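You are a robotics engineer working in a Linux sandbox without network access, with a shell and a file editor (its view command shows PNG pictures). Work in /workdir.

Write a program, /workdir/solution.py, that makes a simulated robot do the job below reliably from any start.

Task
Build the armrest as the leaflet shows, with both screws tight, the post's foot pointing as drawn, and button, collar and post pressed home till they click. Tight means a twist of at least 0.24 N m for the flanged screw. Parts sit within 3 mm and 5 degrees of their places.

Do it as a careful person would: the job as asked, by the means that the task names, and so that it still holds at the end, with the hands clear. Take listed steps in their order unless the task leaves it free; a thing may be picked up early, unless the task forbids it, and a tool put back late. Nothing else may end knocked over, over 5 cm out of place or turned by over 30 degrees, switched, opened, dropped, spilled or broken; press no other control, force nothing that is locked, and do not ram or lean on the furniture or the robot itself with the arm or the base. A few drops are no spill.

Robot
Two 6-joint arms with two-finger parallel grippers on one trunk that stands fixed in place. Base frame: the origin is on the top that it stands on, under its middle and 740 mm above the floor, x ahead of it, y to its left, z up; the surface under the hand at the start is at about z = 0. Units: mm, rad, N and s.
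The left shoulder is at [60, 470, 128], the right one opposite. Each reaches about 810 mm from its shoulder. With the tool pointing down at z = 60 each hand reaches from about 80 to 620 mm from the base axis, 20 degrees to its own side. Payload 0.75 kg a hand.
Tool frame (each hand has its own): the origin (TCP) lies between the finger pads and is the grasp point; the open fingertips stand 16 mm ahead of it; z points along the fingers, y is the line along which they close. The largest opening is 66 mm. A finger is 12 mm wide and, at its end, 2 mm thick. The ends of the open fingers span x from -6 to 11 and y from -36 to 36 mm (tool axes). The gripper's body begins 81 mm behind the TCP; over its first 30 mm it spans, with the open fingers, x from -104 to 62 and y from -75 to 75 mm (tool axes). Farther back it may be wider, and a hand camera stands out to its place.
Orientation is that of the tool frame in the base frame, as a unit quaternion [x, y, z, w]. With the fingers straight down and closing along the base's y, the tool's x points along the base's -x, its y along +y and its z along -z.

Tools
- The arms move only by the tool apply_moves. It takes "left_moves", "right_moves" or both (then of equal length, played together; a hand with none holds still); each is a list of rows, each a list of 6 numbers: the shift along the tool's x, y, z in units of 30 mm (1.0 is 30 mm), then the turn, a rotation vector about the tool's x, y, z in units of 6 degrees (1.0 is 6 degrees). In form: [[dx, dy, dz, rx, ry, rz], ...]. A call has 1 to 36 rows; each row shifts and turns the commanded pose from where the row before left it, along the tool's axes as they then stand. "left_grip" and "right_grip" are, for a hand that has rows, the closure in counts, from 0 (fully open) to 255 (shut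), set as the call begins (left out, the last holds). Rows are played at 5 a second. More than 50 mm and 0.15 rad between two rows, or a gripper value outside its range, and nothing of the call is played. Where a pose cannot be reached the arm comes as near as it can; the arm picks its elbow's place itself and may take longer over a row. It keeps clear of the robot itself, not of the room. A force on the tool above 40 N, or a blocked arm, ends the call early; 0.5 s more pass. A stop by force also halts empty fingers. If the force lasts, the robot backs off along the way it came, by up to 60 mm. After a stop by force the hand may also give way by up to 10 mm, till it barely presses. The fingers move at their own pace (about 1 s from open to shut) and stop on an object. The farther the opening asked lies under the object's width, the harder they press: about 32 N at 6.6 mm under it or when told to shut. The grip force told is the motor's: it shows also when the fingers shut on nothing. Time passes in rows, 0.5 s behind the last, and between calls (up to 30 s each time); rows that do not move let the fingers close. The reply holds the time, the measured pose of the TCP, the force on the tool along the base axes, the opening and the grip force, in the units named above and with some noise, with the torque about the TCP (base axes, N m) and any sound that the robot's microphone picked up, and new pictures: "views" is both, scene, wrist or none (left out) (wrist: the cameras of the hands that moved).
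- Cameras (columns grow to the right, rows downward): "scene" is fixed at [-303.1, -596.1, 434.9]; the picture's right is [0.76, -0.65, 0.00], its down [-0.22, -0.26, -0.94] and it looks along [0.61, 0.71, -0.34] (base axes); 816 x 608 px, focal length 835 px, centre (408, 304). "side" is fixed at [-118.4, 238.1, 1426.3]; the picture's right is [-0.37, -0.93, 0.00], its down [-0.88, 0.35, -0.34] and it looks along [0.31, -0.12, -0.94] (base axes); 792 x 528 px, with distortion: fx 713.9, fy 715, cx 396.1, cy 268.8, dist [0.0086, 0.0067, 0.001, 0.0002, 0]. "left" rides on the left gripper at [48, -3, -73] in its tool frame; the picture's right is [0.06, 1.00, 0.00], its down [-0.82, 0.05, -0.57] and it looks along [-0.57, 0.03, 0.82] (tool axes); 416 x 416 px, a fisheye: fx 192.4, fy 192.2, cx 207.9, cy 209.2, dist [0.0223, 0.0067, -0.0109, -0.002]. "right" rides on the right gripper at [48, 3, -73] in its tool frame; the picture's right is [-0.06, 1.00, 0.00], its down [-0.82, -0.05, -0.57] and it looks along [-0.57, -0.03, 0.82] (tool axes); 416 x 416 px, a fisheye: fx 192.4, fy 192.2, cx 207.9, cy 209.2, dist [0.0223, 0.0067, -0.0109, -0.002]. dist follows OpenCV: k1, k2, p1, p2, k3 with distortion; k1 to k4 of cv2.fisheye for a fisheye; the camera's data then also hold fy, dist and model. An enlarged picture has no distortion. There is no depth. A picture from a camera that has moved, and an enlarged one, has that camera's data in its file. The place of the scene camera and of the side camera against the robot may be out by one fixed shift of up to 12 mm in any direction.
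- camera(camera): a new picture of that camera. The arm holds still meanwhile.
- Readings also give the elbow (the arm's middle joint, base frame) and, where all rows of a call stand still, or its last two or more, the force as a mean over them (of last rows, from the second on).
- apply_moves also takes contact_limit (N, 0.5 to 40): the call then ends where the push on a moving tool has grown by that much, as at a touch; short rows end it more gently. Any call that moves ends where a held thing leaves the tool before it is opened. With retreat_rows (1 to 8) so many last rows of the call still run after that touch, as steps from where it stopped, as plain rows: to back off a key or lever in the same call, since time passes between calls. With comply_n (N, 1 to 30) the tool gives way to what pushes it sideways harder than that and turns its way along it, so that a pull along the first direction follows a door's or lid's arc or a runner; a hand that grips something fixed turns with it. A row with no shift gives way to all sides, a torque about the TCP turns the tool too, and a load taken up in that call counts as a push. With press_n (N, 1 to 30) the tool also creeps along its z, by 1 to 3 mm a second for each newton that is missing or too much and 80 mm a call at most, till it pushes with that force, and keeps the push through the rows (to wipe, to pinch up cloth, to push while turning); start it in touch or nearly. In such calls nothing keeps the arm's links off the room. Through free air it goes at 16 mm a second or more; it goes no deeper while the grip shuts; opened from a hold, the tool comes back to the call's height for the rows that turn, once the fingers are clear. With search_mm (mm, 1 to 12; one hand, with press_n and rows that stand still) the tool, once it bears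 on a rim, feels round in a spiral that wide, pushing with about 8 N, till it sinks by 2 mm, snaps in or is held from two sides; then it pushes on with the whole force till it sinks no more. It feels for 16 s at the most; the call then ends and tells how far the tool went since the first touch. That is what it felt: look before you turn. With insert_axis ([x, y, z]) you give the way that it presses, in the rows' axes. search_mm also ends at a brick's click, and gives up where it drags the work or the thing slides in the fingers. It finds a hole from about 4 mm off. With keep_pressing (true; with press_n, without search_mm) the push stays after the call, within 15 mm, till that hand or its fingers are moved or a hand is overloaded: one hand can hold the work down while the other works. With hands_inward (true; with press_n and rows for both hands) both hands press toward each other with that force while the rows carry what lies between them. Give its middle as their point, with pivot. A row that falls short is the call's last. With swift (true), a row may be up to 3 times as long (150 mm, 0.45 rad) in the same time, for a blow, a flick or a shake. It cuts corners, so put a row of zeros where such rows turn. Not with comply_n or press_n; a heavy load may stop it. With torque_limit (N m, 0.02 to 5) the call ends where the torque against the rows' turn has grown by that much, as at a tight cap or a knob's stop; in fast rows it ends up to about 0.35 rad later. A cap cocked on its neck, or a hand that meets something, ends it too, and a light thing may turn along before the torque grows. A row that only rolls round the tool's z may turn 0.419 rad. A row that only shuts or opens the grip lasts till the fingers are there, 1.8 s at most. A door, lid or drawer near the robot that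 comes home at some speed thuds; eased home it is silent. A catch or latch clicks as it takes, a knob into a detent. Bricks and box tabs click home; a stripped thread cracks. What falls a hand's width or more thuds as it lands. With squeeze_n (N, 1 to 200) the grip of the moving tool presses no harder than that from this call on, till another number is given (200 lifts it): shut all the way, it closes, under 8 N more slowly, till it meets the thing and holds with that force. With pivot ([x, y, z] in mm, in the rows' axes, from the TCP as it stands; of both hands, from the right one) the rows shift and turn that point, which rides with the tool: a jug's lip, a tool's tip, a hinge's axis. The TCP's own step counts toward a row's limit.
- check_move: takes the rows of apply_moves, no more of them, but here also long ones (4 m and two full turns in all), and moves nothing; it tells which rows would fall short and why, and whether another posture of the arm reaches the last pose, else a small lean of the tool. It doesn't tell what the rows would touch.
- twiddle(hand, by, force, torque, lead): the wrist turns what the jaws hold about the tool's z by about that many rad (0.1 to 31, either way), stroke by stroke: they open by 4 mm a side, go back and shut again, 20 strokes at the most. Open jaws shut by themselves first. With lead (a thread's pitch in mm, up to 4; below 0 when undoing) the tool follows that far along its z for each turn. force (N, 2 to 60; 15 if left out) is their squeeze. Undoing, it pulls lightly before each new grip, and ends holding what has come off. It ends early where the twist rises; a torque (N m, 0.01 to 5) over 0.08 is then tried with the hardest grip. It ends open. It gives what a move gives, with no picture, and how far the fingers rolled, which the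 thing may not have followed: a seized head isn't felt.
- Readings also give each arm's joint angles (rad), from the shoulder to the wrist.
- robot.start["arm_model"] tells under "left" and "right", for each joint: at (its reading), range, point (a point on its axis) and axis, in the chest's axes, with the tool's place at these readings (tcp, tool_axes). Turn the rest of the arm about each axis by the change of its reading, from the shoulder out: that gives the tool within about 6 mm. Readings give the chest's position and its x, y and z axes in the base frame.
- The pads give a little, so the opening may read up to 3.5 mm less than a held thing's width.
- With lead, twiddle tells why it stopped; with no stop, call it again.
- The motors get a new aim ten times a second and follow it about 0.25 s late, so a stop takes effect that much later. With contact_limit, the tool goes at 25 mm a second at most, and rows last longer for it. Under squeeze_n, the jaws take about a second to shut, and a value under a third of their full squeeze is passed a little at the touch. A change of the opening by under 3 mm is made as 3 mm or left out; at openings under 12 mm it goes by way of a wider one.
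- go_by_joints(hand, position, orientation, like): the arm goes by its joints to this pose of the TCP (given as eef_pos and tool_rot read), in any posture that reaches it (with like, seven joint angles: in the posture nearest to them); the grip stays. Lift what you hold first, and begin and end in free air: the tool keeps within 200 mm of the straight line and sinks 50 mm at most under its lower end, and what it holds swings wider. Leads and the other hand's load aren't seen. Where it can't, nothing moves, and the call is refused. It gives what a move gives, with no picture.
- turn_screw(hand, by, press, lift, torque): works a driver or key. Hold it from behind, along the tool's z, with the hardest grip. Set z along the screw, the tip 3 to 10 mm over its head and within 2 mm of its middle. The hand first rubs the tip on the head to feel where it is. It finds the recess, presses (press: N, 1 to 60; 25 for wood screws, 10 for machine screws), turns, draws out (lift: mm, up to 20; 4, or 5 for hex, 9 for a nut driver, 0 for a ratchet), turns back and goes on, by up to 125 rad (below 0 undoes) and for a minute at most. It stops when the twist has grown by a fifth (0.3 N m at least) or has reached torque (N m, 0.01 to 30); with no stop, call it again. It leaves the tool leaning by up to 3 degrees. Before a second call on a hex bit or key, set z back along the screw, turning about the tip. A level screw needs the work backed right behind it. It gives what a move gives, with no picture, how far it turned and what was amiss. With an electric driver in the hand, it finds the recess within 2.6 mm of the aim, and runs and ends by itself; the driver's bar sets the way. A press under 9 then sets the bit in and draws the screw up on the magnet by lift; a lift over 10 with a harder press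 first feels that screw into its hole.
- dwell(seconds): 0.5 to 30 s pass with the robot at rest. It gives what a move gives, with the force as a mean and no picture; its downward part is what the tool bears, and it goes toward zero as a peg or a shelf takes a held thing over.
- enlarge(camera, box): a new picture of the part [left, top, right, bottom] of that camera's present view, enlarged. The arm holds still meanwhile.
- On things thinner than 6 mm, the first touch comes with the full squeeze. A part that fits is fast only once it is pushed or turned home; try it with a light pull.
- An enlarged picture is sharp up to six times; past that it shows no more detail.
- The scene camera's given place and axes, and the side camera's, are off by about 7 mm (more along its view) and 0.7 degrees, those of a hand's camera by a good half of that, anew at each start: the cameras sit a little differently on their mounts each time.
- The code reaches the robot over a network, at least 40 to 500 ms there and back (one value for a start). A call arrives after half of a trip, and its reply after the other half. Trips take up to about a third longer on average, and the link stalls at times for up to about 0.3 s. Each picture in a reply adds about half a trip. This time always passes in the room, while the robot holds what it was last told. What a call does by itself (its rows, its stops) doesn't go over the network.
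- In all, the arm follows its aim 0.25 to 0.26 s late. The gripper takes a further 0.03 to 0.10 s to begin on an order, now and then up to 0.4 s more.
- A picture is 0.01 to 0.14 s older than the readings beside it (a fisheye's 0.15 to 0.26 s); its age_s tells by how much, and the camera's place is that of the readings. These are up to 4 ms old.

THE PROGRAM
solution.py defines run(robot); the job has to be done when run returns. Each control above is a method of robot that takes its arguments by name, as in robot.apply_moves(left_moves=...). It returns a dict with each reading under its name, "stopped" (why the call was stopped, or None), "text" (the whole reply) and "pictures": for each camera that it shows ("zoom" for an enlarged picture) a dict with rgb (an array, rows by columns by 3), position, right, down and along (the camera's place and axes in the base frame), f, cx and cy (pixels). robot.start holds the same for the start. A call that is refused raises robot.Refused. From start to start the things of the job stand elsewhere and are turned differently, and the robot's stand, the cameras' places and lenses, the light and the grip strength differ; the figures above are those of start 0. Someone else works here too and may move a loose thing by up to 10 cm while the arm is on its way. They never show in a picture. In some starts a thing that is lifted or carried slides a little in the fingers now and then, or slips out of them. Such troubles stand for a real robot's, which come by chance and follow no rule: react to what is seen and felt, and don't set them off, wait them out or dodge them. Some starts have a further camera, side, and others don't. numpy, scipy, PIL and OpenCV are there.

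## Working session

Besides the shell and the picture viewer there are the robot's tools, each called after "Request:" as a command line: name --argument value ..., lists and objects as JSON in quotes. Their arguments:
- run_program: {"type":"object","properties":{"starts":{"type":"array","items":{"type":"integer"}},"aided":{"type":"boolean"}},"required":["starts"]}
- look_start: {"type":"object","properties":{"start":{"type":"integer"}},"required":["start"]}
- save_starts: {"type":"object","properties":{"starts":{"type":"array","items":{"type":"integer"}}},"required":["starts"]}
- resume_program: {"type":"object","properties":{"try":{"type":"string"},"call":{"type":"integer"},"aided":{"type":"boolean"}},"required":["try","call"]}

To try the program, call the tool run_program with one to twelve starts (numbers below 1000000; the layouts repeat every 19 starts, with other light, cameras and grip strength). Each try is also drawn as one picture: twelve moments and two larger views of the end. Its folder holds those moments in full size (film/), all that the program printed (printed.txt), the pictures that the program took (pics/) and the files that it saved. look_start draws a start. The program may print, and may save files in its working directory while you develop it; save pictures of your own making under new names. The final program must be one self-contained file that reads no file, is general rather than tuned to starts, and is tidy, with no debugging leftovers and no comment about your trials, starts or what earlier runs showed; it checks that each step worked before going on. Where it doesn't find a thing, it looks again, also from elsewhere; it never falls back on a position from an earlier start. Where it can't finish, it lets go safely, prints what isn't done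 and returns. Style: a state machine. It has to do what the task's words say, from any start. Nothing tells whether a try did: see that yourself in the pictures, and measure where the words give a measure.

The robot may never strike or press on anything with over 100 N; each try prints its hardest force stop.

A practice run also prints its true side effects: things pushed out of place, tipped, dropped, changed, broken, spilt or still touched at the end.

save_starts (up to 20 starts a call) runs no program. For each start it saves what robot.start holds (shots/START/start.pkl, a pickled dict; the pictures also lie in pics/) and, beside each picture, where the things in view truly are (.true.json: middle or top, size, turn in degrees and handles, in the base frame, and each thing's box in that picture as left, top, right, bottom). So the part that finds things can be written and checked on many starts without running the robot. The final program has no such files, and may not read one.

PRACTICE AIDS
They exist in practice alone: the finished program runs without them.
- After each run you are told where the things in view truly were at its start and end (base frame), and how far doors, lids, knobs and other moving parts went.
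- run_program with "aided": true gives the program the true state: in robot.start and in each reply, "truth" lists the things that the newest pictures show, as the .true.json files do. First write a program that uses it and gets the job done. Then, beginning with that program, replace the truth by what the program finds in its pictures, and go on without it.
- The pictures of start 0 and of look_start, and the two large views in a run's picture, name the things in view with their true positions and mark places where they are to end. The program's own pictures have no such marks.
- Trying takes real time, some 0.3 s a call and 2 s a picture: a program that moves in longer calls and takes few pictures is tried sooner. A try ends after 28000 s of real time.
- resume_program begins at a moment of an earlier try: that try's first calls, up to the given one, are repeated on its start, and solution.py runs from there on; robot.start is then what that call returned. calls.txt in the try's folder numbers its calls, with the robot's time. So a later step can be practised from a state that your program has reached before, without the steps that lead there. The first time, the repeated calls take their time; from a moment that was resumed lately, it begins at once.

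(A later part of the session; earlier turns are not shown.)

```bash
cd /workdir; cat dev/m_kin.py dev/m_shapes.py dev/m_parts.py
```

```text
from m_geom import *


# ---------------------------------------------------------------------------
# Kinematics of one arm: waist, shoulder, elbow, forearm roll, wrist pitch, wrist roll
# ---------------------------------------------------------------------------
def rot_y(a):
    c, s = math.cos(a), math.sin(a)
    return np.array([[c, 0, s], [0, 1, 0], [-s, 0, c]])


def rot_z(a):
    c, s = math.cos(a), math.sin(a)
    return np.array([[c, -s, 0], [s, c, 0], [0, 0, 1]])


def wrapped(a):
    return (a + math.pi) % (2 * math.pi) - math.pi


class Chain:
    """Joint angles are kept right-handed about the links, whichever way the motors count."""
    JOINTS = [0, 1, 3, 4, 5, 6]

    def __init__(self, model, chest):
        points = np.array(model["point"])
        mirror = np.sign(model["axis"][0][2])
        self.signs = vec(mirror, 1, 1, mirror, 1, mirror)
        self.limits = np.sort(np.array(model["range"])[self.JOINTS] * self.signs[:, None], 1)
        self.shoulder = points[1] + chest
        upper = points[3] - points[1]
        self.upper = np.linalg.norm(upper)
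        self.fore = np.linalg.norm(points[5] - points[3])
        self.hand = np.linalg.norm(model["tcp"] - points[5])
        self.crank = math.atan2(math.hypot(upper[0], upper[1]), upper[2]) - model["at"][1]

    def links(self, q):
        """Elbow, wrist, the axes of all joints and the tool's pose."""
        base = rot_z(q[0])
        elbow = self.shoulder + self.upper * (base @ rot_y(q[1] + self.crank))[:, 2]
        fore = base @ rot_y(q[1] + q[2])
        wrist = elbow + self.fore * fore[:, 2]
        rolled = fore @ rot_z(q[3])
        R = rolled @ rot_y(q[4]) @ rot_z(q[5])
        axes = np.array([EZ, base[:, 1], base[:, 1], fore[:, 2], rolled[:, 1], R[:, 2]])
        return elbow, wrist, axes, pose(wrist + self.hand * R[:, 2], R)

    def forward(self, q):
        return self.links(q)[3]

    def jacobian(self, q):
        elbow, wrist, axes, T = self.links(q)
        levers = T[:3, 3] - np.array([self.shoulder, self.shoulder, elbow, wrist, wrist, wrist])
        return np.c_[cross(axes, levers), axes].T

    def solutions(self, T, margin=0.0):
        """The elbow-up joint angles that give this pose."""
        d = T[:3, 3] - self.hand * T[:3, 2] - self.shoulder
        level, far = math.hypot(d[0], d[1]), np.linalg.norm(d)
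        if not 120 < far < self.upper + self.fore - 0.5:
            return []
        line = math.atan2(level, d[2])
        lift = math.acos((self.upper ** 2 + far ** 2 - self.fore ** 2) / (2 * self.upper * far))
        drop = math.acos((self.fore ** 2 + far ** 2 - self.upper ** 2) / (2 * self.fore * far))
        waist, shoulder = math.atan2(d[1], d[0]), line - lift - self.crank
        M = (rot_z(waist) @ rot_y(line + drop)).T @ T[:3, :3]
        pitch = math.acos(np.clip(M[2, 2], -1, 1))
        found = []
        for s in (1, -1):
            q = vec(waist, shoulder, line + drop - shoulder, math.atan2(s * M[1, 2], s * M[0, 2]),
                    s * pitch, math.atan2(s * M[2, 1], -s * M[2, 0]))
            if np.all(q > self.limits[:, 0] + margin) and np.all(q < self.limits[:, 1] - margin):
                found.append(q)
        return found

    def inverse(self, T, near, margin=0.0):
        return min(self.solutions(T, margin), key=lambda q: np.abs(q - near).sum(), default=None)
from m_vision import *


# ---------------------------------------------------------------------------
# What things look like. A part's frame has z = 0 at its underside as the leaflet draws it.
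# The jig's frame lies on the bench under the pad's middle, its y along the pad.
# ---------------------------------------------------------------------------
STUD, STUD_TOP, PAD_TOP = 85.0, 50.0, 38.0
RACK, RACK_TOP, RACK_PITCH = (-125.0, -30.0), 18.0, 45.0
HOLDER, HOLDER_TOP = (70.0, -210.0), 50.0
BOARDS = ((0, 0, 65, 145), (*RACK, 20, 75), (*HOLDER, 30, 40))
BOSS, BOSS_TOP, FLANGE_TOP, TOWER_TOP = 53.0, 24.0, 8.0, 100.0


def add_board(shape, x, y, a, b):
    """A wooden board, screwed down at its corners."""
    shape.solid(x, y, 0, 11.8, a, b)
    shape.rectangle(x, y, 11.6, a - 0.1, b - 0.1, trim=2)
    shape.rectangle(x, y, 0.2, a, b, up=-1, trim=2, weight=0.3)
    for s in (1, -1):
        for t in (1, -1):
            shape.ring(x + s * (a - 8), y + t * (b - 8), 12.1, 3.35, weight=0.6)


def stud_shape():
    """A threaded stud of the pad, with z = 0 at its top."""
    shape = Shape(0.8)
    shape.drum(0, 0, PAD_TOP - STUD_TOP, -1.5, 6.35)
    shape.ring(0, 0, -1.5, 6.35, lean=1)
    shape.ring(0, 0, PAD_TOP - STUD_TOP, 6.35, up=-1, weight=0.5)
    shape.ring(0, 0, -0.9, 3.0, out=-1, weight=2)
    return shape


def jig_shape():
    shape = Shape(3.0)
    for board in BOARDS:
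        add_board(shape, *board)
    for s in (1, -1):
        for t in (1, -1):
            shape.block(s * 50.3, t * 70, 12, 27.8, 6.6, 14.7, trim=2, weight=0.7)
        shape.block(0, s * 128.1, 12, 27.8, 24.8, 6.9, trim=2, weight=0.7)
    shape.solid(0, 0, 12, PAD_TOP, 42.5, 120)
    shape.block(*RACK, 12, RACK_TOP, 12, 62, trim=2, weight=0.7)
    for k, radius in ((1, 3.15), (0, 3.15), (-1, 6.05)):
        shape.ring(RACK[0], RACK[1] + k * RACK_PITCH, RACK_TOP, radius, out=-1)
    shape.block(*HOLDER, 12, HOLDER_TOP, 19.9, 29.9, trim=3, inset=0.8, weight=0.7)
    shape.solid(-10, 205, 0, 21.5, 90, 16)
    return shape


def jig_spots_shape():
    """What is not wood on the jig: the pad, its studs and the screws in the boards."""
    shape = Shape()
    shape.solid(0, 0, 12, PAD_TOP, 42.5, 120)
    for side in (1, -1):
        shape.drum(0, side * STUD, PAD_TOP, STUD_TOP, 6, weight=0)
    for x, y, a, b in BOARDS:
        for s, t in ((1, 1), (1, -1), (-1, 1), (-1, -1)):
            shape.drum(x + s * (a - 8), y + t * (b - 8), 11, 13, 3.3, weight=0)
    shape.solid(*HOLDER, 12, HOLDER_TOP, 11, 21)
    return shape


def plate_shape():
    shape = Shape(2.0)
    shape.block(0, 0, 0, 4, 102, 24, trim=1)
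    for s in (1, -1):
        shape.ring(s * STUD, 0, 4, 7.05, out=-1, weight=2)
    return shape


def sleeve_shape():
    shape = Shape(1.5)
    shape.block(0, 0, 0, FLANGE_TOP, 100, 21, trim=1)
    for s in (1, -1):
        shape.ring(s * STUD, 0, FLANGE_TOP, 7.05, out=-1, weight=2)
    shape.block(0, 0, FLANGE_TOP, TOWER_TOP, 25.6, 15.6, trim=2, inset=0.65, foot=False)
    shape.rectangle(0, 0, TOWER_TOP - 1.2, 20.6, 10.6, out=-1, weight=0.5)
    shape.drum(BOSS, 0, FLANGE_TOP, BOSS_TOP, 9.3)
    shape.ring(BOSS, 0, BOSS_TOP - 0.3, 9.2)
    shape.ring(BOSS, 0, BOSS_TOP - 1, 6.35, out=-1)
    return shape


def screw_shape():
    shape = Shape(0.8)
    shape.drum(0, 0, 0, 12, 2.85, weight=0.5)
    shape.ring(0, 0, 0.3, 2.7, up=-1, weight=0.5)
    shape.drum(0, 0, 12, 13, 10, weight=0)
    shape.ring(0, 0, 12.5, 10, lean=0.2)
    shape.ring(0, 0, 12.3, 10, up=-1, weight=0.3)
    shape.drum(0, 0, 13, 16, 5.4, weight=0.3)
    shape.ring(0, 0, 13, 5.4, up=-1, weight=0.3)
    shape.ring(0, 0, 16, 5.4, lean=1, weight=0.3)
    return shape


def spring_shape():
    shape = Shape(0.8)
    shape.drum(0, 0, 0, 26, 5.4)
    shape.ring(0, 0, 25.5, 5.4)
    shape.ring(0, 0, 0.5, 5.4, up=-1)
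    return shape


def button_shape():
    shape = Shape(1.0)
    shape.drum(0, 0, 0, 20.5, 13.5)
    shape.ring(0, 0, 0, 13.5, up=-1)
    shape.ring(0, 0, 20.5, 13.5, lean=1)
    shape.ring(0, 0, 22, 12, weight=0.5)
    shape.ring(0, 0, 0, 10, up=-1, out=-1)
    return shape


def collar_shape():
    shape = Shape(1.2)
    shape.block(0, 0, 0, 17, 29.2, 19.2, trim=3, inset=0.85)
    shape.rectangle(0, 0, 17, 22.6, 12.6, out=-1, weight=0.5)
    shape.rectangle(0, 0, 15, 20.5, 10.4, out=-1, weight=0.5)
    shape.rectangle(0, 0, 0, 26, 16, up=-1, out=-1)
    shape.boxes = []
    for s in (1, -1):
        shape.solid(s * 26.2, 0, 0, 17, 3, 19.2)
        shape.solid(0, s * 16.2, 0, 17, 29.2, 3)
    shape.solid(0, 0, 0, 14.5, 29.2, 19.2)
    return shape


def post_shape():
    shape = Shape(2.0)
    shape.block(0, 0, 2, 150, 20, 10, trim=2, foot=True)
    shape.block(0, 36.5, 150, 155, 24, 48.5, trim=1)
    return shape


def driver_shape():
    """The screwdriver stands on its tip."""
    shape = Shape(1.5)
    shape.lathe([(0, 0.4), (3, 2.45), (14, 2.45)], weight=2)
    shape.lathe([(14, 2.45), (99, 2.45)], weight=0.4)
    shape.lathe([(99, 5), (102, 11.1), (105, 12.9), (109, 13.5), (118, 12.3), (124, 12.6), (139, 15.3), (149, 16.2),
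                 (169, 16.7), (191, 17), (196, 16.2), (200, 11.8), (203, 4)])
    for z, radius in ((14, 2.45), (123.6, 12.6), (184.2, 16.9)):
        shape.ring(0, 0, z, radius, up=0)
    return shape


def leaflet_shape():
    """The stand's sheet leans back toward +x from its front edge, which runs along y."""
    shape = Shape(6.0)
    shape.line((0, -210, 0.5), (0, 210, 0.5), -EX, EZ, weight=2)
    for s in (1, -1):
        shape.line((0, s * 210, 1), (140, s * 210, 265), -EX, s * EY)
    for k in range(8):
        shape.solid((17.5 * k + 195) / 2, 0, 0, 33.2 * (k + 1), (195 - 17.5 * k) / 2, 210)
    return shape


def stand_shape():
    """The robot's own foot and the feet of its arms, in the base frame."""
    shape = Shape()
    shape.drum(0, 0, 0, 130, 60, weight=0)
    shape.drum(-30, 0, 0, 900, 60, weight=0)
    for side in (1, -1):
        shape.drum(60, side * 470, 0, 22, 112, weight=0)
    return shape


def wall_shape():
    """The walls of the corner that the bench stands in, in the jig's frame."""
    shape = Shape()
    shape.solid(0, 712, 0, 2000, 2000, 100)
    shape.solid(490, 0, 0, 2000, 100, 2000)
    return shape


TIP = vec(3.4, 0, 16)       # the middle of the fingertips' ends in the tool's frame


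def finger_shape(opening):
    """The edges of both fingertips as their own camera sees them, in the tool's frame."""
    shape = Shape(1.5)
    for s in (1, -1):
        corners = TIP + (FINGER_OUTLINE + (0, opening / 2, 0)) * (1, s, 1)
        shape.line(corners[1], corners[1] + (7, s * 16.43, -36), -EZ, EX, trim=1.5)
        shape.line(corners[-1], corners[-2], -EZ, EX, trim=1.5)
        shape.line(corners[0], corners[-1], -EZ, EX, trim=1, weight=2)
    return shape


FINGER_OUTLINE = np.array([(5.14, 0, 0), (5.14, 1.54, 0), (16, 26, -55), (22, 26, -57), (25, 30, -64), (24, 31, -72),
                           (16, 34, -78), (16, 34, -92), (-22, 7, -92), (-37, 7, -70), (-21.7, 4.7, -46), (-5.14, 0, 0)])


@functools.cache
def hand_balls(opening):
    """Balls (x, y, z, radius) that fill the fingers and the gripper, in the tool's frame."""
    balls = []
    for height in (0.5, 4, 8, 13, 19, 26, 35, 46, 58, 72, 86):
        back = min(height, 62)
        inner, outer = 0.1 * back, 1.54 + 0.45 * back
        near, far, radius = 5.14 + 0.2 * back + 8 * (height > 50), -5.14 - 0.4 * back, 0.5 + 0.08 * back
        for x in (near - radius, (near + far) / 2, far + radius):
            for y in (inner + radius, outer - radius):
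                balls += [(TIP[0] + x, s * (opening / 2 + y), TIP[2] - height, radius) for s in (1, -1)]
    balls += [(x, y, -85, 12) for x in (-14, 0, 14) for y in (-63, -42, -21, 0, 21, 42, 63)]
    balls += [(x, y, -98, 17) for x in (-24, 24) for y in (-58, -29, 0, 29, 58)]
    balls += [(53, 0, -80, 15), (-55, 0, -130, 22), (-85, 0, -128, 30), (0, 0, -135, 32), (0, 0, -170, 32), (0, 0, -200, 34)]
    return np.array(balls)
from m_shapes import *


# ---------------------------------------------------------------------------
# The parts: how each can be held, and how it can rest on the bench
# ---------------------------------------------------------------------------
class Grasp:
    """The tool's pose in a part's frame, with the width that the fingers close on."""

    def __init__(self, point, axes, width, bite, tilt, cost, aside):
        self.point, self.width, self.tilt, self.cost = vec(*point), width, tilt, cost
        self.tool = pose(self.point - axes @ vec(aside, 0, TIP[2] - bite), axes)


def pinches(point, width, bite, tilts, across=(EY, -EY), toward=-EZ, cost=0.0, aside=TIP[0]):
    """Grasps whose fingertips pass a point by `bite`, coming along `toward` or tilted from it."""
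    return [Grasp(point, frame(about(y, tilt) @ toward, y), width, bite, tilt, cost, aside) for y in across for tilt in tilts]


class Kind:
    """What is known of a sort of thing. `marks` are points inside it, by the colour that it has there."""

    def __init__(self, name, shape, marks=None, grasps=(), rests=(), turns=1, reversible=False):
        self.name, self.shape, self.marks, self.grasps, self.round = name, shape, marks, grasps, turns > 2
        rims = [(x + r * c, y + r * s, z) for x, y, z0, z1, r0, r1, _ in shape.limbs for z, r in ((z0, r0), (z1, r1))
                for c, s in ((1, 0), (0, 1), (-1, 0), (0, -1))]
        points = np.r_[shape.rows[:, :3], np.reshape(rims, (-1, 3)), np.zeros((int(not len(shape.rows)), 3))]
        self.points = points[::len(points) // 120 + 1]
        self.middle = (points.min(0) + points.max(0)) / 2
        self.radius = np.linalg.norm(points - self.middle, axis=1).max()
        self.twins = [pose(R=about(EZ, 360 * k / turns)) for k in range(turns)]
        if reversible:
            self.twins += [pose(2 * self.middle[2] * EZ, about(EX, 180)) @ twin for twin in self.twins]
        self.rests = [pose(vec(*-(R @ self.middle)[:2], -(points @ R[2]).min()), R) for R in rests]


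class Thing:
    def __init__(self, kind, T=None):
        self.kind, self.T = kind, T
        self.fitted = False         # whether it is part of the armrest by now

    @property
    def middle(self):
        return apply(self.T, self.kind.middle)


def tipped(*degrees, axis=EX):
    return [about(axis, d) for d in degrees]


def lattice(xs, ys, zs):
    return np.stack(np.meshgrid(xs, ys, zs, indexing="ij"), -1).reshape(-1, 3).astype(float)


def hoop(radius, zs, count=6):
    return np.array([about(EZ, 360 * k / count) @ (radius, 0, z) for k in range(count) for z in zs])


STEEP = (0, 10, -10, 20, -20, 30, -30, 40, -40, 48, -48, 60, -60)
ALL_ROUND = STEEP + (75, -75, 90, -90, 105, -105, 120, -120, 135, -135, 150, -150, 180)
PLATE = Kind("plate", plate_shape(), {"pale": lattice(np.linspace(-96, 96, 8), (-18, 18), 2)},
             pinches((0, 0, 2), 48, 3, STEEP[:7], (EY,)), tipped(0), 2, True)
SLEEVE = Kind("sleeve", sleeve_shape(), {"dark": np.r_[lattice((-94, -70, -40, 40, 70, 94), (-15, 15), 5), lattice((-19, 19), (-9, 9), (50, 92))]},
              pinches((0, 0, 70), 31.2, 4, STEEP), tipped(0, 96, -96))
SCREW = Kind("screw", screw_shape(), {"grey": np.r_[hoop(8, [12.5]), lattice(0, 0, (2, 7, 15))]},
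             pinches((0, 0, 12.6), 20, 4.5, ALL_ROUND, (EY,)), tipped(0, 58, 180), 24)
SCREW_UPRIGHT = pinches((0, 0, 12.6), 20, 3, (0,), (EY,), aside=1.0)
SPRING = Kind("spring", spring_shape(), {"grey": hoop(3.8, (2, 9, 17, 24), 4)},
              pinches((0, 0, 18), 11, 2.5, ALL_ROUND[:17], (EY,)), tipped(0, 90), 24, True)
BUTTON = Kind("button", button_shape(), {"orange": hoop(11, (3, 19))},
              pinches((0, 0, 12), 27, 4, ALL_ROUND, (EY,)), tipped(0, 180, 90), 24)
COLLAR = Kind("collar", collar_shape(), {"grey": np.r_[lattice((-26, 26), (-15, 0, 15), (3, 15)), lattice((-9, 9), (-16, 16), (3, 15))]},
              pinches((0, 0, 9), 38.4, 4, ALL_ROUND, (EY,)) + pinches((0, 0, 9), 58.4, 4, ALL_ROUND, (EX,), cost=2),
              tipped(0, 180, 90) + tipped(90, axis=EY), 2)
POST = Kind("post", post_shape(), {"black": np.r_[lattice((-10, 10), 0, np.linspace(10, 144, 7)), lattice((-12, 12), (25, 50, 76), 152.5)]},
            [g for s in (1, -1) for g in pinches((0, 0, 122), 20, 8, (-17, -8, -28), (s * EY,), toward=-s * EX)],
            tipped(88.5, -88.5, axis=EY) + tipped(95, 180))
DRIVER = Kind("screwdriver", driver_shape(),
              {"yellow": lattice(0, (-7, 7), (108, 116, 190, 196)), "black": lattice(0, (-9, 9), (135, 155, 175)), "grey": lattice(0, 0, (30, 60, 85))},
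              pinches((0, 0, 170), 33.4, 9, (-17,), (EY,), toward=-EX), tipped(-88.5, axis=EY), 24)
LEAFLET = Kind("leaflet", leaflet_shape(),
               {"white": np.r_[lattice(2, np.linspace(-203, 203, 9), 5), lattice(20, (-203, 203), 40)],
                "bench": np.r_[lattice(-9, np.linspace(-203, 203, 9), 0), lattice((0, 15), (-222, 222), 0)]}, rests=tipped(0))
BUSH = Kind("stud", stud_shape(), turns=24)
STAND = Kind("stand", stand_shape())
```

```bash
cd /workdir; cat dev/m_hand.py
```

```text
from m_kin import *
from m_shapes import *


# ---------------------------------------------------------------------------
# One arm: where its tool truly is, and moving it there against the joints' friction
# ---------------------------------------------------------------------------
class Trouble(Exception):
    """A step did not work."""


class Stopped(Trouble):
    """The robot ended a move early."""


class Calibration:
    """Maps joint readings to the tool's true pose, learnt from sightings of the jig.

    Unknowns: joint offsets, sag of three joints, shift and turn of the base, twist of the tool."""
    PRIOR = np.r_[np.radians([1, 1.5, 1.5, 3, 3, 4]), np.radians([0.4, 0.4, 0.8]), 15, 15, 3, math.radians(1),
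                  1.5, 1, 1, np.radians([0.5, 0.5, 1])]
    UNEXPLAINED = np.diag(np.r_[0.5, 0.5, 0.5, np.radians([0.15, 0.15, 0.15])] ** 2)

    def __init__(self, chain):
        self.chain = chain
        self.x = np.zeros(len(self.PRIOR))
        self.cov = np.diag(self.PRIOR ** 2)
        self.sightings = []
        self.rest = (np.zeros(6), np.zeros(6))      # joints and unexplained twist of the last sighting

    def loads(self, q):
        """Rough weight moments on shoulder, elbow and wrist pitch, each up to about 1."""
        fore = math.sin(q[1] + q[2])
        hand = math.cos(q[1] + q[2]) * math.cos(q[3]) * math.sin(q[4]) + fore * math.cos(q[4])
        pitch = math.cos(q[1] + q[2]) * math.sin(q[4]) + fore * math.cos(q[3]) * math.cos(q[4])
        loads = np.zeros((6, 3))
        loads[1, 0] = 0.55 * math.sin(q[1] + self.chain.crank) + 0.35 * fore + 0.1 * hand
        loads[2, 1] = 0.8 * fore + 0.2 * hand
        loads[4, 2] = pitch
        return loads

    def bend(self, q):
        return self.x[:6] + self.loads(q) @ self.x[6:9]

    def ends(self):
        return pose(self.x[9:12], rot_z(self.x[12])), pose(self.x[13:16], rot(self.x[16:19]))

    def modelled(self, q):
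        base, tool = self.ends()
        return base @ self.chain.forward(q + self.bend(q)) @ tool

    def leftover(self, q):
        return self.rest[1] * math.exp(-np.linalg.norm(q - self.rest[0]) / 0.6)

    def forward(self, q):
        return nudged(self.modelled(q), self.leftover(q))

    def inverse(self, T, near, margin=0.02):
        base, tool = self.ends()
        q = near
        for _ in range(3):
            bent = self.chain.inverse(inv(base) @ nudged(T, -self.leftover(q)) @ inv(tool), near + self.bend(near), -0.12)
            if bent is None:
                return None
            q = bent - self.bend(q)
        limits = self.chain.limits
        return q if np.all((q > limits[:, 0] + margin) & (q < limits[:, 1] - margin)) else None

    def slopes(self, q):
        T, J = self.modelled(q), self.chain.jacobian(q + self.bend(q))
        tool = np.kron(np.eye(2), T[:3, :3])
        return np.c_[J, J @ self.loads(q), np.eye(6)[:, :3], np.r_[cross(EZ, T[:3, 3]), EZ], tool]

    def doubt(self, q):
        """Covariance of the tool's pose."""
        A = self.slopes(q)
        return A @ self.cov @ A.T + 2 * self.UNEXPLAINED

    def learn(self, q, T, cov):
        """Takes in that the tool was seen at T with these readings."""
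        self.sightings = [s for s in self.sightings if np.abs(s[0] - q).max() > 0.04][-50:] + [(q.copy(), T, cov)]
        for _ in range(3):
            H = np.diag(self.PRIOR ** -2.0)
            g = -H @ self.x
            for joints, seen, noise in self.sightings:
                A, r = self.slopes(joints), gap(seen, self.modelled(joints))
                W = np.linalg.inv(noise + self.UNEXPLAINED)
                W = W / max(1, math.sqrt(r @ W @ r) / 4) if len(self.sightings) > 3 else W
                H, g = H + A.T @ W @ A, g + A.T @ W @ r
            self.x = self.x + np.linalg.solve(H, g)
        self.cov = np.linalg.inv(H)
        self.rest = (q.copy(), self.UNEXPLAINED @ np.linalg.solve(self.UNEXPLAINED + cov, gap(T, self.modelled(q))))


class Hand:
    FRICTION = vec(1.5, 15, 6, 3, 5, 3.5) * 1e-3      # how far an aim leads a sliding joint
    JERK = vec(1.3, 2.5, 3, 3.5, 3.5, 3) * 1e-3       # how unevenly a joint breaks loose
    STIFFNESS = vec(80, 430, 350, 56, 70, 15) * 1e3   # N mm per rad
    OPEN = 66.0

    def __init__(self, cell, side):
        self.cell, self.side = cell, side
        start = cell.robot.start
        self.chain = Chain(start["arm_model"][side], vec(*start["chest position"]).round())
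        self.calibration = Calibration(self.chain)
        self.read(start)
        self.aim = self.q.copy()            # the commanded joint angles
        self.adrift = True                  # whether the robot's own aim may differ from them
        self.lead = np.zeros(6)             # aim less reading, friction aside
        self.mount = inv(self.chain.forward(self.q)) @ View(start["pictures"][side]).told
        self.told_mount = self.mount.copy()
        self.views = []                     # pictures taken since the last move
        self.held = None                    # the thing in the fingers
        self.hold = None                    # its pose in the tool's frame

    # -- readings ----------------------------------------------------------
    def read(self, reply):
        self.readings = list(reply[self.side + "_joint angles"])
        q = np.array(self.readings)[Chain.JOINTS] * self.chain.signs
        told = pose(reply[self.side + "_eef_pos"], Rotation.from_quat(reply[self.side + "_tool_rot"]).as_matrix())
        J, weights = self.chain.jacobian(q), vec(0.15, 0.15, 0.15, 1e-3, 1e-3, 1e-3) ** -2
        H = (J.T * weights) @ J + np.eye(6) / 6e-4 ** 2
        self.q = q + np.linalg.solve(H, (J.T * weights) @ gap(told, self.chain.forward(q)))
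        self.opening = reply[self.side + "_gripper_width"]
        self.squeeze = reply[self.side + "_gripper_force"]
        self.force = vec(*reply.get(self.side + "_mean force", reply[self.side + "_force"]))
        self.torque = vec(*reply[self.side + "_wrist_torque"])

    @property
    def T(self):
        return self.calibration.forward(self.q)

    @property
    def touching(self):
        return self.force[2] > 7

    def joints_for(self, T, near=None, margin=0.02):
        return self.calibration.inverse(T, self.q if near is None else near, margin)

    def balls(self, opening):
        """Balls that fill the gripper and its load, in the tool's frame."""
        balls = hand_balls(int(round(opening)))
        if self.held:
            points = apply(self.hold, self.held.kind.points)
            balls = np.r_[balls, np.c_[points, np.ones(len(points))]]
        return balls

    # -- moving ------------------------------------------------------------
    def closure(self, opening):
        return int(np.clip(round(255 * (1 - opening / self.OPEN)), 0, 255))

    def send(self, aims, opening=None, free=True, **options):
        """Commands these joint angles, a row each. `free` says that the tool touches nothing."""
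        if opening is not None:
            options[self.side + "_grip"] = self.closure(opening)
        before, reply = self.q, None
        self.views = []
        for first in range(0, len(aims), 36):
            rows, T = [], self.chain.forward(self.aim)
            for aim in aims[first:first + 36]:
                step, T = inv(T) @ self.chain.forward(aim), self.chain.forward(aim)
                rows.append(np.r_[step[:3, 3] / 30, np.degrees(rotvec(step[:3, :3])) / 6].round(7).tolist())
            reply = self.cell.call("apply_moves", **{self.side + "_moves": rows}, **options)
            self.aim = aim.copy()
            if reply["stopped"]:
                self.aim, self.adrift = self.q.copy(), True
                raise Stopped(f"the {self.side} hand was stopped: {reply['stopped']}")
        if free and not self.touching:
            last = aims[-1] - aims[max(0, len(aims) - 4)] if len(aims) > 3 else self.q - before
            sliding = (np.abs(self.q - before) > 3e-3) & (np.abs(last) > 1e-3)
            play = self.aim - self.q - self.lead
            expected = np.where(sliding, np.sign(last) * self.FRICTION, np.clip(play, -self.FRICTION, self.FRICTION))
            self.lead = self.lead + (0.75 if len(aims) > 5 else 0.5) * (play - expected)
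        return reply

    def take_aim(self):
        """Rows are relative, so after a stop the robot is told once where to stand."""
        if self.adrift:
            aim, T = self.q.copy(), self.chain.forward(self.q)
            self.cell.call("go_by_joints", hand=self.side, position=T[:3, 3].tolist(), like=self.readings,
                           orientation=Rotation.from_matrix(T[:3, :3]).as_quat().tolist())
            self.aim, self.adrift, self.views = aim, False, []

    def glide(self, path, pace=40.0, **options):
        """Runs through joint angles at `pace` mm a row at the most, easing in and out."""
        points = [self.q] + list(path)
        steps = [np.zeros(6)] + [b - a for a, b in zip(points, points[1:])]
        poses = [self.chain.forward(q) for q in points]
        lengths = [0.0]
        for a, b, step in zip(poses, poses[1:], steps[1:]):
            far, turn = apart(a, b)
            lengths.append(lengths[-1] + max(far / pace, turn / min(7.5, 0.4 * pace), np.abs(step).max() / 0.2, 1e-6))
        count = max(1, math.ceil(lengths[-1] + min(2.0, lengths[-1])))
        speeds = np.minimum(1, 0.36 * np.minimum(np.arange(count) + 1.5, count - np.arange(count)))
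        marks = np.cumsum(speeds) / speeds.sum() * lengths[-1]
        aims, slack, last = [], np.clip(self.aim - self.q - self.lead, -self.FRICTION, self.FRICTION), self.q
        for q in np.array([np.interp(marks, lengths, column) for column in np.array(points).T]).T:
            slack = np.clip(slack + 5 * (q - last), -self.FRICTION, self.FRICTION)
            aims.append(q + self.lead + slack)
            last = q
        return self.send(self.bridged(aims), **options)

    def bridged(self, aims):
        """The aims with rows put in where a step would be too long."""
        out, last = [], self.aim
        for aim in aims:
            far, turn = apart(self.chain.forward(last), self.chain.forward(aim))
            count = math.ceil(max(far / 47, turn / 8.2, 1e-6))
            out += [last + (aim - last) * (k + 1) / count for k in range(count)]
            last = aim
        return out

    def line(self, T, start=None):
        """Joint angles along the straight way to a pose, or None."""
        q = self.q if start is None else start
        origin = self.calibration.forward(q)
        d = gap(T, origin)
        count = math.ceil(max(np.linalg.norm(d[:3]) / 15, np.linalg.norm(d[3:]) / 0.1, 1e-6))
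        path = []
        for k in range(count):
            following = self.joints_for(nudged(origin, d * (k + 1) / count), q)
            if following is None or np.abs(following - q).max() > 0.6:
                return None
            q = following
            path.append(q)
        return path

    def move(self, T, pace=12.0, **options):
        path = self.line(T)
        if path is None:
            raise Trouble(f"the {self.side} hand cannot move there in a line")
        return self.glide(path, pace, **options)

    def pause(self, rows=1, **options):
        return self.send([self.aim] * rows, free=False, **options)

    def step_joints(self, change, rows=1, **options):
        """A small change of some joints, with their friction taken up first."""
        goal = self.q + change + self.lead + np.sign(change) * self.FRICTION
        goal = np.where(change > 0, np.maximum(goal, self.aim + change / 2), np.minimum(goal, self.aim + change / 2))
        goal = np.where(change == 0, self.aim, goal)
        return self.send([goal - change * k / rows for k in reversed(range(rows))], **options)

    def sunk(self, depth, point, q=None):
        """The joints after the shoulder alone has lowered a point of the tool by this much."""
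        q = (self.q if q is None else q).copy()
        height = apply(self.calibration.forward(q), point)[2] - depth
        for _ in range(2):
            where = apply(self.calibration.forward(q), point)
            q[1] += (where[2] - height) / ((where - self.chain.shoulder) @ rot_z(q[0])[:, 0])
        return q

    def over(self, T, point, height):
        """The pose from which the shoulder alone lowers the tool onto T."""
        q = self.joints_for(T)
        if q is None:
            raise Trouble(f"the {self.side} hand cannot reach that far")
        return self.calibration.forward(self.sunk(-height, point, q))

    def settle(self, T, point, across, degrees, height=0.0, within=1.5, tries=8):
        """Edges about till a point of the tool, `height` over its goal, would sink onto the goal."""
        allowed = np.r_[across, across, within, np.radians(np.ones(3) * degrees)]
        for attempt in range(tries + 1):
            above = apply(self.T, point)[2] - apply(T, point)[2]
            landing = self.calibration.forward(self.sunk(above, point))
            error = gap(T @ pose(point), landing @ pose(point))
            error[2] = max(height - above, 2.5) if self.touching else height - above
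            error /= allowed
            worst = max(math.hypot(*error[:2]), *np.abs(error[2:]))
            if worst < 1 or attempt == tries:
                return worst
            J = self.slopes(self.q, point)
            J[[0, 1, 3, 4, 5]] -= np.outer(J[[0, 1, 3, 4, 5], 1], J[2] / J[2, 1])
            J /= allowed[:, None]
            best = (np.inf, None)
            for chosen in (np.flatnonzero([n >> j & 1 for j in range(6)]) for n in range(1, 64)):
                A = J[:, chosen]
                change = np.linalg.solve(A.T @ A + np.eye(len(chosen)) * 100, A.T @ error)
                cost = ((error - A @ change) ** 2).sum() + 0.35 * ((A * self.JERK[chosen]) ** 2).sum()
                if cost < best[0]:
                    best = (cost, chosen, change)
            change = np.zeros(6)
            change[best[1]] = best[2]
            self.step_joints(change, rows=2 if np.abs(change).max() > 0.012 else 1)

    def lower(self, height, point, force=6.0, tries=6):
        """Sinks a point of the tool to a height, or till the push is `force`; tells how much is left."""
        for _ in range(tries):
            left = apply(self.T, point)[2] - height
            if left < 0.5 or self.force[2] > force:
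                break
            change = self.sunk(max(left, 1.5), point) - self.q
            self.step_joints(change, rows=math.ceil(left / 4), free=False)
        return apply(self.T, point)[2] - height

    def slopes(self, q, point):
        """The Jacobian of a point of the tool."""
        J = self.chain.jacobian(q + self.calibration.bend(q))
        J[:3] += cross(J[3:].T, self.calibration.forward(q)[:3, :3] @ point).T
        return J

    def bearing(self, q, point, force):
        """What to add to the aim for a point of the tool to push down with this force."""
        return -force * self.slopes(q, point)[2] / self.STIFFNESS + (0, self.FRICTION[1], 0, 0, 0, 0)

    def press(self, q, point, force):
        """Pushes straight down from these joint angles."""
        goal = q + self.lead + self.bearing(q, point, force)
        return self.send(self.bridged([(self.aim + goal) / 2, goal]), free=False)

    def push(self, point, force):
        """One step toward the reading of a point of the tool that pushes straight down with this force."""
        felt = self.slopes(self.q, np.zeros(3)).T @ np.r_[self.force, 1e3 * self.torque]
        goal = self.aim + (felt - force * self.slopes(self.q, point)[2]) / self.STIFFNESS
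        return self.send([goal], free=False)

    def relax(self):
        self.send(self.bridged([self.q + self.lead]), free=False)

    # -- seeing ------------------------------------------------------------
    def picture(self, point=None, radius=None):
        """A picture of the hand's camera: all that it sees, or a ball round a point."""
        if point is None:
            view = View(self.cell.call("camera", camera=self.side)["pictures"][self.side])
        else:
            wide = self.cell.lens[self.side]
            wide.T = self.T @ self.mount
            far = np.linalg.norm(point - wide.T[:3, 3])
            half = np.clip(wide.f * math.atan2(radius, far), wide.width / 12, wide.width / 3.4)
            middle = np.clip(wide.project(point) + 0.5, half, wide.width - half)
            box = np.r_[middle - half, middle + half].tolist()
            view = View(self.cell.call("enlarge", camera=self.side, box=box)["pictures"]["zoom"])
        self.mask_fingers(view)
        self.views.append(view)
        self.refresh()
        return view

    def refresh(self):
        for view in self.views:
            view.T = self.T @ self.mount

    def mask_fingers(self, view, grow=0.8):
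        view.T = self.mount.copy()
        view.unmasked = view.valid.copy()
        mask = np.zeros_like(view.valid)
        corners = np.r_[FINGER_OUTLINE, FINGER_OUTLINE[:1]]
        outline = np.concatenate([np.linspace(a, b, 8) for a, b in zip(corners, corners[1:])])
        for s in (1, -1):
            pixels = view.project(TIP + (outline + (0, self.opening / 2, 0)) * (1, s, 1))
            cv2.fillPoly(mask, [np.clip(pixels, -2e4, 2e4).round().astype(np.int32)], 1)
        size = 2 * math.ceil(grow * view.f / 90) + 3
        rays = view.rays(np.stack(np.meshgrid(np.arange(view.width), np.arange(view.height)), -1))
        view.valid[(cv2.dilate(mask, np.ones((size, size), np.uint8)) > 0) | (rays[..., 2] < -0.15 * rays[..., 0])] = 0

    def calibrate_mount(self):
        """Finds where the camera sits from how it sees the open fingertips."""
        view = self.picture(apply(self.T, (3, 0, 10)), 52)
        masked, view.valid, view.T = view.valid, view.unmasked, self.told_mount
        fingers, best = finger_shape(self.opening), Fit(np.eye(4))
        for depth in np.arange(-15, 16, 2.5):
            start = search_shape(view, fingers, pose(depth * self.told_mount[:3, 2]), 45, blur=2.5)[1]
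            fit = fit_shape([view], fingers, pose(start[:3, 3]), spread(6, 0.3), reach=(10, 6, 3, 2), centre=np.eye(4), swell=0.01)
            best = max(best, fit, key=lambda f: f.share - 0.2 * f.rms)
        view.valid, view._edge_maps = masked, {}
        if best.share > 0.92:
            self.mount = inv(best.T) @ self.told_mount
        self.views.remove(view)
        return best
```

```bash
cd /workdir; cat dev/m_plan.py dev/m_cell.py dev/m_skill.py
```

```text
from m_hand import *
from m_parts import *


# ---------------------------------------------------------------------------
# Planning: clearance, routes, and stances for taking and leaving parts
# ---------------------------------------------------------------------------
class Room:
    """The solids that one arm has to keep clear of."""

    def __init__(self, placed, balls=()):
        solids = []
        for shape, T in placed:
            solids += [(apply(T, middle), T[:3, :3], half, False) for middle, half in shape.boxes]
            solids += [(apply(T, (x, y, (z0 + z1) / 2)), T[:3, :3], vec(r, r, (z1 - z0) / 2), True) for x, y, r, z0, z1 in shape.drums]
        solids += [(ball[:3], np.eye(3), np.full(3, ball[3]), True) for ball in balls]
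        self.middles, self.axes, self.halves, self.drums = (np.array(column) for column in zip(*solids))

    def distances(self, points, chosen):
        local = np.abs((points[None] - self.middles[chosen, None]) @ self.axes[chosen])
        drums = self.drums[chosen]
        local[drums, :, 0] = np.hypot(local[drums, :, 0], local[drums, :, 1])
        local[drums, :, 1] = 0
        out = local - self.halves[chosen, None]
        return np.linalg.norm(np.maximum(out, 0), axis=2) + np.minimum(out.max(2), 0)

    def clearance(self, balls, far=60.0):
        """The least distance of any of the balls from any solid, up to `far`."""
        middle = balls[:, :3].mean(0)
        extent = (np.linalg.norm(balls[:, :3] - middle, axis=1) + balls[:, 3]).max()
        near = np.flatnonzero(self.distances(middle[None], slice(None))[:, 0] < extent + far)
        return min(far, (self.distances(balls[:, :3], near) - balls[:, 3]).min()) if len(near) else far


def placed_balls(T, balls):
    return np.c_[apply(T, balls[:, :3]), balls[:, 3]]


def arm_balls(hand, q):
    """Balls along the upper arm and the forearm."""
    q = q + hand.calibration.bend(q)
    elbow, wrist = hand.chain.links(q)[:2]
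    shoulder = hand.chain.shoulder
    corner = shoulder + 300 * (rot_z(q[0]) @ rot_y(q[1]))[:, 2]
    centres = np.r_[np.linspace(shoulder, corner, 6), np.linspace(elbow, wrist, 7)]
    return np.c_[centres + hand.calibration.x[9:12], np.full(len(centres), 28.0)]


class Stance:
    """One hand at one grasp of a part in one place: joints there, backed off, and lifted."""
    BACK = 42.0

    def __init__(self, hand, grasp, place, joints, opening, cost):
        self.hand, self.grasp, self.place, self.opening, self.cost = hand, grasp, place, opening, cost
        self.q, self.backed, self.lifted = joints
        self.T = place @ grasp.tool


class Planner:
    POSTURE = vec(0, 0.3, 1.3, 0, 1.5, 0)

    def __init__(self, cell, hand, thing=None):
        """Plans for this hand, with the thing it is about to move left out of the room."""
        self.cell, self.hand, self.thing = cell, hand, thing
        placed = [(t.kind.shape, t.T) for t in cell.things if t.T is not None and t is not thing and t is not hand.held]
        self.solids = placed + [(cell.jig_shape, cell.jig), (cell.wall_shape, cell.jig)]
        self.room = Room(self.solids)

    def joints(self, T, near=None):
        """Joint angles for a pose in the usual posture, well off the arm's limits."""
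        hand = self.hand
        reach = T[:3, 3] - hand.chain.hand * T[:3, 2] - hand.chain.shoulder
        if np.linalg.norm(reach) > 640 or math.hypot(*reach[:2]) < 120 or math.hypot(*(T[:3, 3] - hand.chain.shoulder)[:2]) < 170:
            return None
        q = hand.joints_for(T, self.POSTURE if near is None else near, 0.12)
        if q is None or q[4] < 0.3 or abs(q[3]) > 2.3 or self.stretch(q) > 599:
            return None
        return q

    def stretch(self, q):
        return np.linalg.norm(self.hand.chain.links(q + self.hand.calibration.bend(q))[1] - self.hand.chain.shoulder)

    def stance(self, grasp, place, lift=30.0, plays=(7, 5, 3.5), bench=0.8):
        """The stance for this grasp and place if the hand has room for it, else None."""
        T = place @ grasp.tool
        if T[2, 2] > 0.1 or (place[2, 3] < 60 and abs(T[2, 1]) > 0.5):
            return None
        joints = []
        for goal in (T, T @ pose(-Stance.BACK * EZ), shifted(T, lift * EZ)):
            joints.append(self.joints(goal, joints[0] if joints else None))
            if joints[-1] is None or np.abs(joints[-1] - joints[0]).max() > 1.0:
                return None
        if self.room.clearance(arm_balls(self.hand, joints[0])) < 5:
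            return None
        own = Room([(self.thing.kind.shape, place)]) if self.thing else None
        for play in plays:
            opening = min(Hand.OPEN, round(grasp.width + 2 * play))
            balls = hand_balls(opening)
            margins = np.interp(balls[:, 2], (-80, -20, 16), (7, 3, 1))
            balls = np.c_[balls[:, :3], balls[:, 3] + margins]
            swept = np.vstack([placed_balls(T @ pose(-back * EZ), balls) for back in (0, 12, 28)])
            low = placed_balls(T, hand_balls(opening))
            if (low[:, 2] - low[:, 3] - 2 * (margins - 1)).min() < bench:
                return None
            room = self.room.clearance(swept, 10)
            if room > 0 and (own is None or own.clearance(swept, 10) > 0):
                stretch = max(self.stretch(q) for q in joints)
                cost = (grasp.cost + (angle(T[:3, 2], -EZ) / 25) ** 2 + (max(0, stretch - 560) / 25) ** 2 + (plays[0] - play) / 2
                        + 1.5 * max(0, 1 - room / 8) + max(0, abs(joints[0][5]) - 2.2) + 2 * max(0, 0.7 - joints[0][4]))
                return Stance(self.hand, grasp, place, joints, opening, cost)
        return None

    def stances(self, grasps, places, **options):
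        """The cheapest stance for each of the grasps that has one."""
        found = {}
        for grasp in grasps:
            options_here = [s for s in (self.stance(grasp, place, **options) for place in places) if s]
            if options_here:
                found[grasp] = min(options_here, key=lambda s: s.cost)
        return found

    def vantage(self, point, far, turn):
        """Joint angles from which the camera sees a point past the fingers, the hand turned by about `turn`."""
        hand = self.hand
        outward = about(EZ, heading(point - hand.chain.shoulder))
        for lean, swing in sorted(((a, b) for a in (0, 15, 30, 45, -15) for b in (0, 30, -30, 70, -70)), key=lambda o: math.hypot(2 * o[0], o[1])):
            R = outward @ about(EY, -lean) @ about(EZ, turn + swing) @ DOWN
            T = pose(point - R @ (hand.mount[:3, 3] + far * about(EY, -14) @ EZ), R)
            q = self.joints(T)
            if q is not None and self.margin(q, hand.balls(Hand.OPEN), self.room) > 18:
                return q
        return None

    # -- routes ------------------------------------------------------------
    def margin(self, q, balls, room):
        """Clearance of the hand, its load and the arm; the bench counts half."""
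        moved = placed_balls(self.hand.calibration.forward(q), balls)
        return min(room.clearance(moved, 35), room.clearance(arm_balls(self.hand, q), 35) + 10, (moved[:, 2] - moved[:, 3]).min() / 2)

    def raised(self, q, height):
        """The same pose higher up, drawn in toward the shoulder where the reach asks for it."""
        T = self.hand.calibration.forward(q)
        inward = unit((self.hand.chain.shoulder - T[:3, 3]) * (1, 1, 0))
        for pull in (0, 0.25, 0.5, 0.8):
            found = self.joints(shifted(T, height * (EZ + pull * inward)), q)
            if found is not None and np.abs(found - q).max() < 1.2:
                return found
        return None

    def route(self, goal, opening):
        """Joint angles along a roomy way to the goal, or None."""
        hand, start = self.hand, self.hand.q
        balls = hand.balls(opening)
        other = self.cell.other(hand)
        room = Room(self.solids + ([(self.thing.kind.shape, self.thing.T)] if self.thing and self.thing is not hand.held else []),
                    np.r_[arm_balls(other, other.q), placed_balls(other.T, hand_balls(66)[-21:])] + (0, 0, 0, 15))
        least = min(8, self.margin(start, balls, room) - 1.5, self.margin(goal, balls, room) - 1.5)
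        legs = {}

        def leg(a, b):
            key = a.tobytes() + b.tobytes()
            if key not in legs:
                length = max(apart(hand.chain.forward(a), hand.chain.forward(b))[0], 200 * np.abs(b - a).max())
                path = np.linspace(a, b, int(length / 14) + 2)[1:]
                cost = length
                for q in path:
                    margin = self.margin(q, balls, room)
                    cost += length / len(path) * 12 * max(0, 1 - margin / 32) ** 2 if margin > least else math.inf
                    if cost == math.inf:
                        break
                legs[key] = (cost, list(path))
            return legs[key]

        def ends(q):
            return [[]] + [[up] for up in (self.raised(q, height) for height in (45, 100, 170)) if up is not None]

        firsts, lasts, best = ends(start), ends(goal), (math.inf, None)
        detours = [[]] + [[self.POSTURE * (0, 1, 1, 1, 1, 0) + (start + goal) / 2 * (1, 0, 0, 0, 0, 1) - (0, back, 0, 0, -back, 0)]
                          for back in (0.1, 0.35, 0.6)]
        for detour in detours:
            for first in firsts:
                for last in lasts:
                    points = [start] + first + detour + last + [goal]
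                    cost, path = 25.0 * len(points), []
                        if cost < best[0]:
                            cost, path = cost + leg(a, b)[0], path + leg(a, b)[1]
                    best = min(best, (cost, path), key=lambda option: option[0])
            if best[1] is not None:
                break
        return best[1]
from m_plan import *


# ---------------------------------------------------------------------------
# The bench: the jig, the things on it and both hands
# ---------------------------------------------------------------------------
class Cell:
    def __init__(self, robot):
        self.robot = robot
        self.lens = {side: View(robot.start["pictures"][side]) for side in ("left", "right")}
        self.hands = [Hand(self, side) for side in ("left", "right")]
        self.jig_shape, self.wall_shape = jig_shape(), wall_shape()
        self.jig = None
        self.things = []
        self.heard = []

    def call(self, control, **arguments):
        reply = getattr(self.robot, control)(**arguments)
        if "left_eef_pos" in reply:
            for hand in self.hands:
                hand.read(reply)
        if "heard" in reply:
            self.heard.append(str(reply["heard"]))
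        return reply

    def other(self, hand):
        return self.hands[1 - self.hands.index(hand)]

    def where(self, thing):
        for hand in self.hands:
            if hand.held is thing:
                return hand.T @ hand.hold
        return thing.T

    def screens(self, skip=None, grow=1.0):
        """What may hide an edge."""
        found = [(t.kind.shape, self.where(t), grow) for t in self.things if t is not skip and t.T is not None]
        return found if skip is self.jig_shape else found + [(self.jig_shape, self.jig, -0.6)]

    def sight_jig(self, hand):
        """Corrects the hand's calibration by the jig as its present pictures show it."""
        T, others = hand.T, self.screens(self.jig_shape)
        lever = np.eye(6)
        lever[:3, 3:] = cross(np.eye(3), self.jig[:3, 3] - T[:3, 3]).T
        doubt = lever @ hand.calibration.doubt(hand.q) @ lever.T
        prior = np.linalg.inv(4 * doubt)
        sure = math.degrees(math.sqrt(np.trace(doubt[3:, 3:]))) < 0.9
        views = sorted(hand.views, key=lambda v: v.f)
        start = self.jig
        if not sure:
            start = search_shape(views[0], self.jig_shape, start, 36, others, turns=range(-8, 9, 2))[1]
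            fits = []
            for tip in ((0, 0), (2.5, 0), (-2.5, 0), (0, 2.5), (0, -2.5)):
                tipped = nudged(start, np.r_[0, 0, 0, np.radians(tip), 0])
                fits.append(fit_shape(views[:1], self.jig_shape, tipped, prior, others, (5, 4, 3, 2), self.jig))
            start = max(fits, key=lambda f: f.share - 0.3 * f.rms).T
        else:
            start = fit_shape(views[:1], self.jig_shape, start, prior, others, (3, 2), self.jig).T
        fit = fit_shape(views, self.jig_shape, start, prior, others, (4, 2.5, 2), self.jig)
        if fit.share < 0.55 or fit.count < 80:
            return fit
        information = np.linalg.inv(fit.cov) - prior + spread(100, 30)
        error = np.linalg.solve(information, np.linalg.inv(fit.cov) @ gap(fit.T, self.jig))
        error = np.where(np.abs(error) < 2 * np.abs(gap(fit.T, self.jig)) + 1e-3, error, gap(fit.T, self.jig))
        back = np.linalg.inv(lever)
        hand.calibration.learn(hand.q, self.jig @ inv(nudged(self.jig, error)) @ T, 2 * back @ np.linalg.inv(information) @ back.T)
        hand.refresh()
        return fit
from m_find import *


# ---------------------------------------------------------------------------
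# Handling: going places, looking closely, taking a part and setting it in
# ---------------------------------------------------------------------------
def nearest_twin(kind, T, wanted):
    """The pose that looks the same as T and is turned least from the wanted one."""
    best = min((T @ twin for twin in kind.twins), key=lambda option: apart(option, wanted)[1])
    if kind.round:
        best[:3, :3] = turn_onto(wanted[:3, 2], best[:3, 2]) @ wanted[:3, :3]
    return best


class Handler(Cell):
    PARKED = {"left": pose((340, 380, 250), about(EZ, -20) @ DOWN), "right": pose((300, -430, 250), about(EZ, 20) @ DOWN)}

    def park(self, hand):
        if apart(hand.T, self.PARKED[hand.side])[0] > 40:
            self.drive(hand, hand.joints_for(self.PARKED[hand.side], Planner.POSTURE))

    def drive(self, hand, goal, opening=None, thing=None):
        path = Planner(self, hand, thing).route(goal, max(hand.opening, opening or 0))
        if path is None:
            raise Trouble(f"no free way for the {hand.side} hand")
        hand.take_aim()
        hand.glide(path, 28 if hand.held else 42, opening=opening)

    def travel(self, hand, goal, opening=None, thing=None):
        self.park(self.other(hand))
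        self.drive(hand, goal, opening, thing)

    def look(self, hand, *spots):
        """A wide picture and close ones of (point, radius); the jig in them corrects the hand."""
        hand.pause()
        hand.picture()
        for point, radius in spots:
            hand.picture(point, radius)
        return self.sight_jig(hand)

    def match(self, hand, thing, start, prior, reach=25, turns=(0,), axis=None):
        """Fits a thing to the hand's present pictures, from a pose that may be a little off."""
        shape, others = thing.kind.shape, self.screens(thing)
        views = sorted(hand.views, key=lambda v: v.f)[-2:]
        views = views[-1:] if thing.kind.radius < 40 else views
        starts = [start, search_shape(views[-1], shape, start, reach, others, turns, axis, blur=2.5)[1]]
        fits = [fit_shape(views, shape, T, prior, others, (10, 6, 3, 2), start) for T in starts]
        return max(fits, key=lambda f: f.share - 0.2 * f.rms)

    def inspect(self, hand, thing):
        """Measures a loose thing from where the hand stands."""
        self.look(hand, (thing.middle, thing.kind.radius + 16))
        fit = self.match(hand, thing, thing.T, spread((8, 8, 2.5), (1.5, 1.5, 8)), 70, (0,) if thing.kind.round else (-6, -3, 0, 3, 6), EZ)
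        self.note("inspect", hand, thing, fit)
        if fit.share < 0.35:
            raise Trouble(f"the {thing.kind.name} is not where it was")
        thing.T = fit.T

    def measure_hold(self, hand):
        """Measures how the part sits in the fingers, from the present pictures."""
        T = hand.T
        fit = self.match(hand, hand.held, T @ hand.hold, spread((2, 0.8, 2.5), (2, 5, 2), T[:3, :3]))
        self.note("hold", hand, hand.held, fit)
        if fit.share > 0.35:
            hand.hold = inv(T) @ fit.T
        return fit

    def pick(self, thing, stance):
        hand, grasp = stance.hand, stance.grasp
        self.travel(hand, stance.backed, stance.opening, thing)
        self.inspect(hand, thing)
        place = nearest_twin(thing.kind, thing.T, stance.place)
        T = place @ grasp.tool
        hand.move(T @ pose(-16 * EZ))
        hand.settle(T @ pose(-16 * EZ), TIP, 1.8, 2, within=4)
        hand.move(T, 6)
        hand.settle(T, TIP, 1.0, 1.5, within=1.0)
        self.note("at grasp", hand, gap(hand.T @ pose(TIP), T @ pose(TIP)))
        hold = inv(hand.T) @ place
        hand.pause(opening=0)
        hand.pause()
        self.note("closed", hand, hand.opening, hand.squeeze, grasp.width)
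        if abs(hand.opening - grasp.width + 1.5) > 4:
            raise Trouble(f"the fingers did not close on the {thing.kind.name}")
        hand.held, hand.hold = thing, shifted(hold, -apply(hold, grasp.point)[1] * EY)
        hand.move(shifted(hand.T, 28 * EZ), 8)

    def release(self, hand, opening):
        thing = hand.held
        thing.T = hand.T @ hand.hold
        hand.pause(opening=opening)
        hand.held = hand.hold = None
        hand.move(hand.T @ pose(-Stance.BACK * EZ), 10)

    def direct_plan(self, thing, places, lift, grasps=None):
        """The best pair of stances that takes a thing from where it is to one of the places."""
        plans = []
        for hand in self.hands:
            planner = Planner(self, hand, thing)
            leaves = planner.stances(grasps or thing.kind.grasps, places, lift=lift, plays=(4, 2.5))
            takes = planner.stances(leaves, [thing.T @ twin for twin in thing.kind.twins])
            plans += [(take, leaves[grasp]) for grasp, take in takes.items()]
        return min(plans, key=lambda plan: plan[0].cost + 1.5 * plan[1].cost, default=None)

    def hover(self, stance, height, spots):
        """Brings the held part over its place, as the hand's camera sees both."""
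        hand = stance.hand
        self.travel(hand, stance.lifted)
        hand.move(shifted(stance.place, height * EZ) @ inv(hand.hold), 6)
        self.look(hand, *spots)
        return self.measure_hold(hand)

    def tool_for(self, hand, place):
        """The tool's pose that puts the held part at a place."""
        return nearest_twin(hand.held.kind, place, hand.T @ hand.hold) @ inv(hand.hold)

    def note(self, *things):
        pass
```

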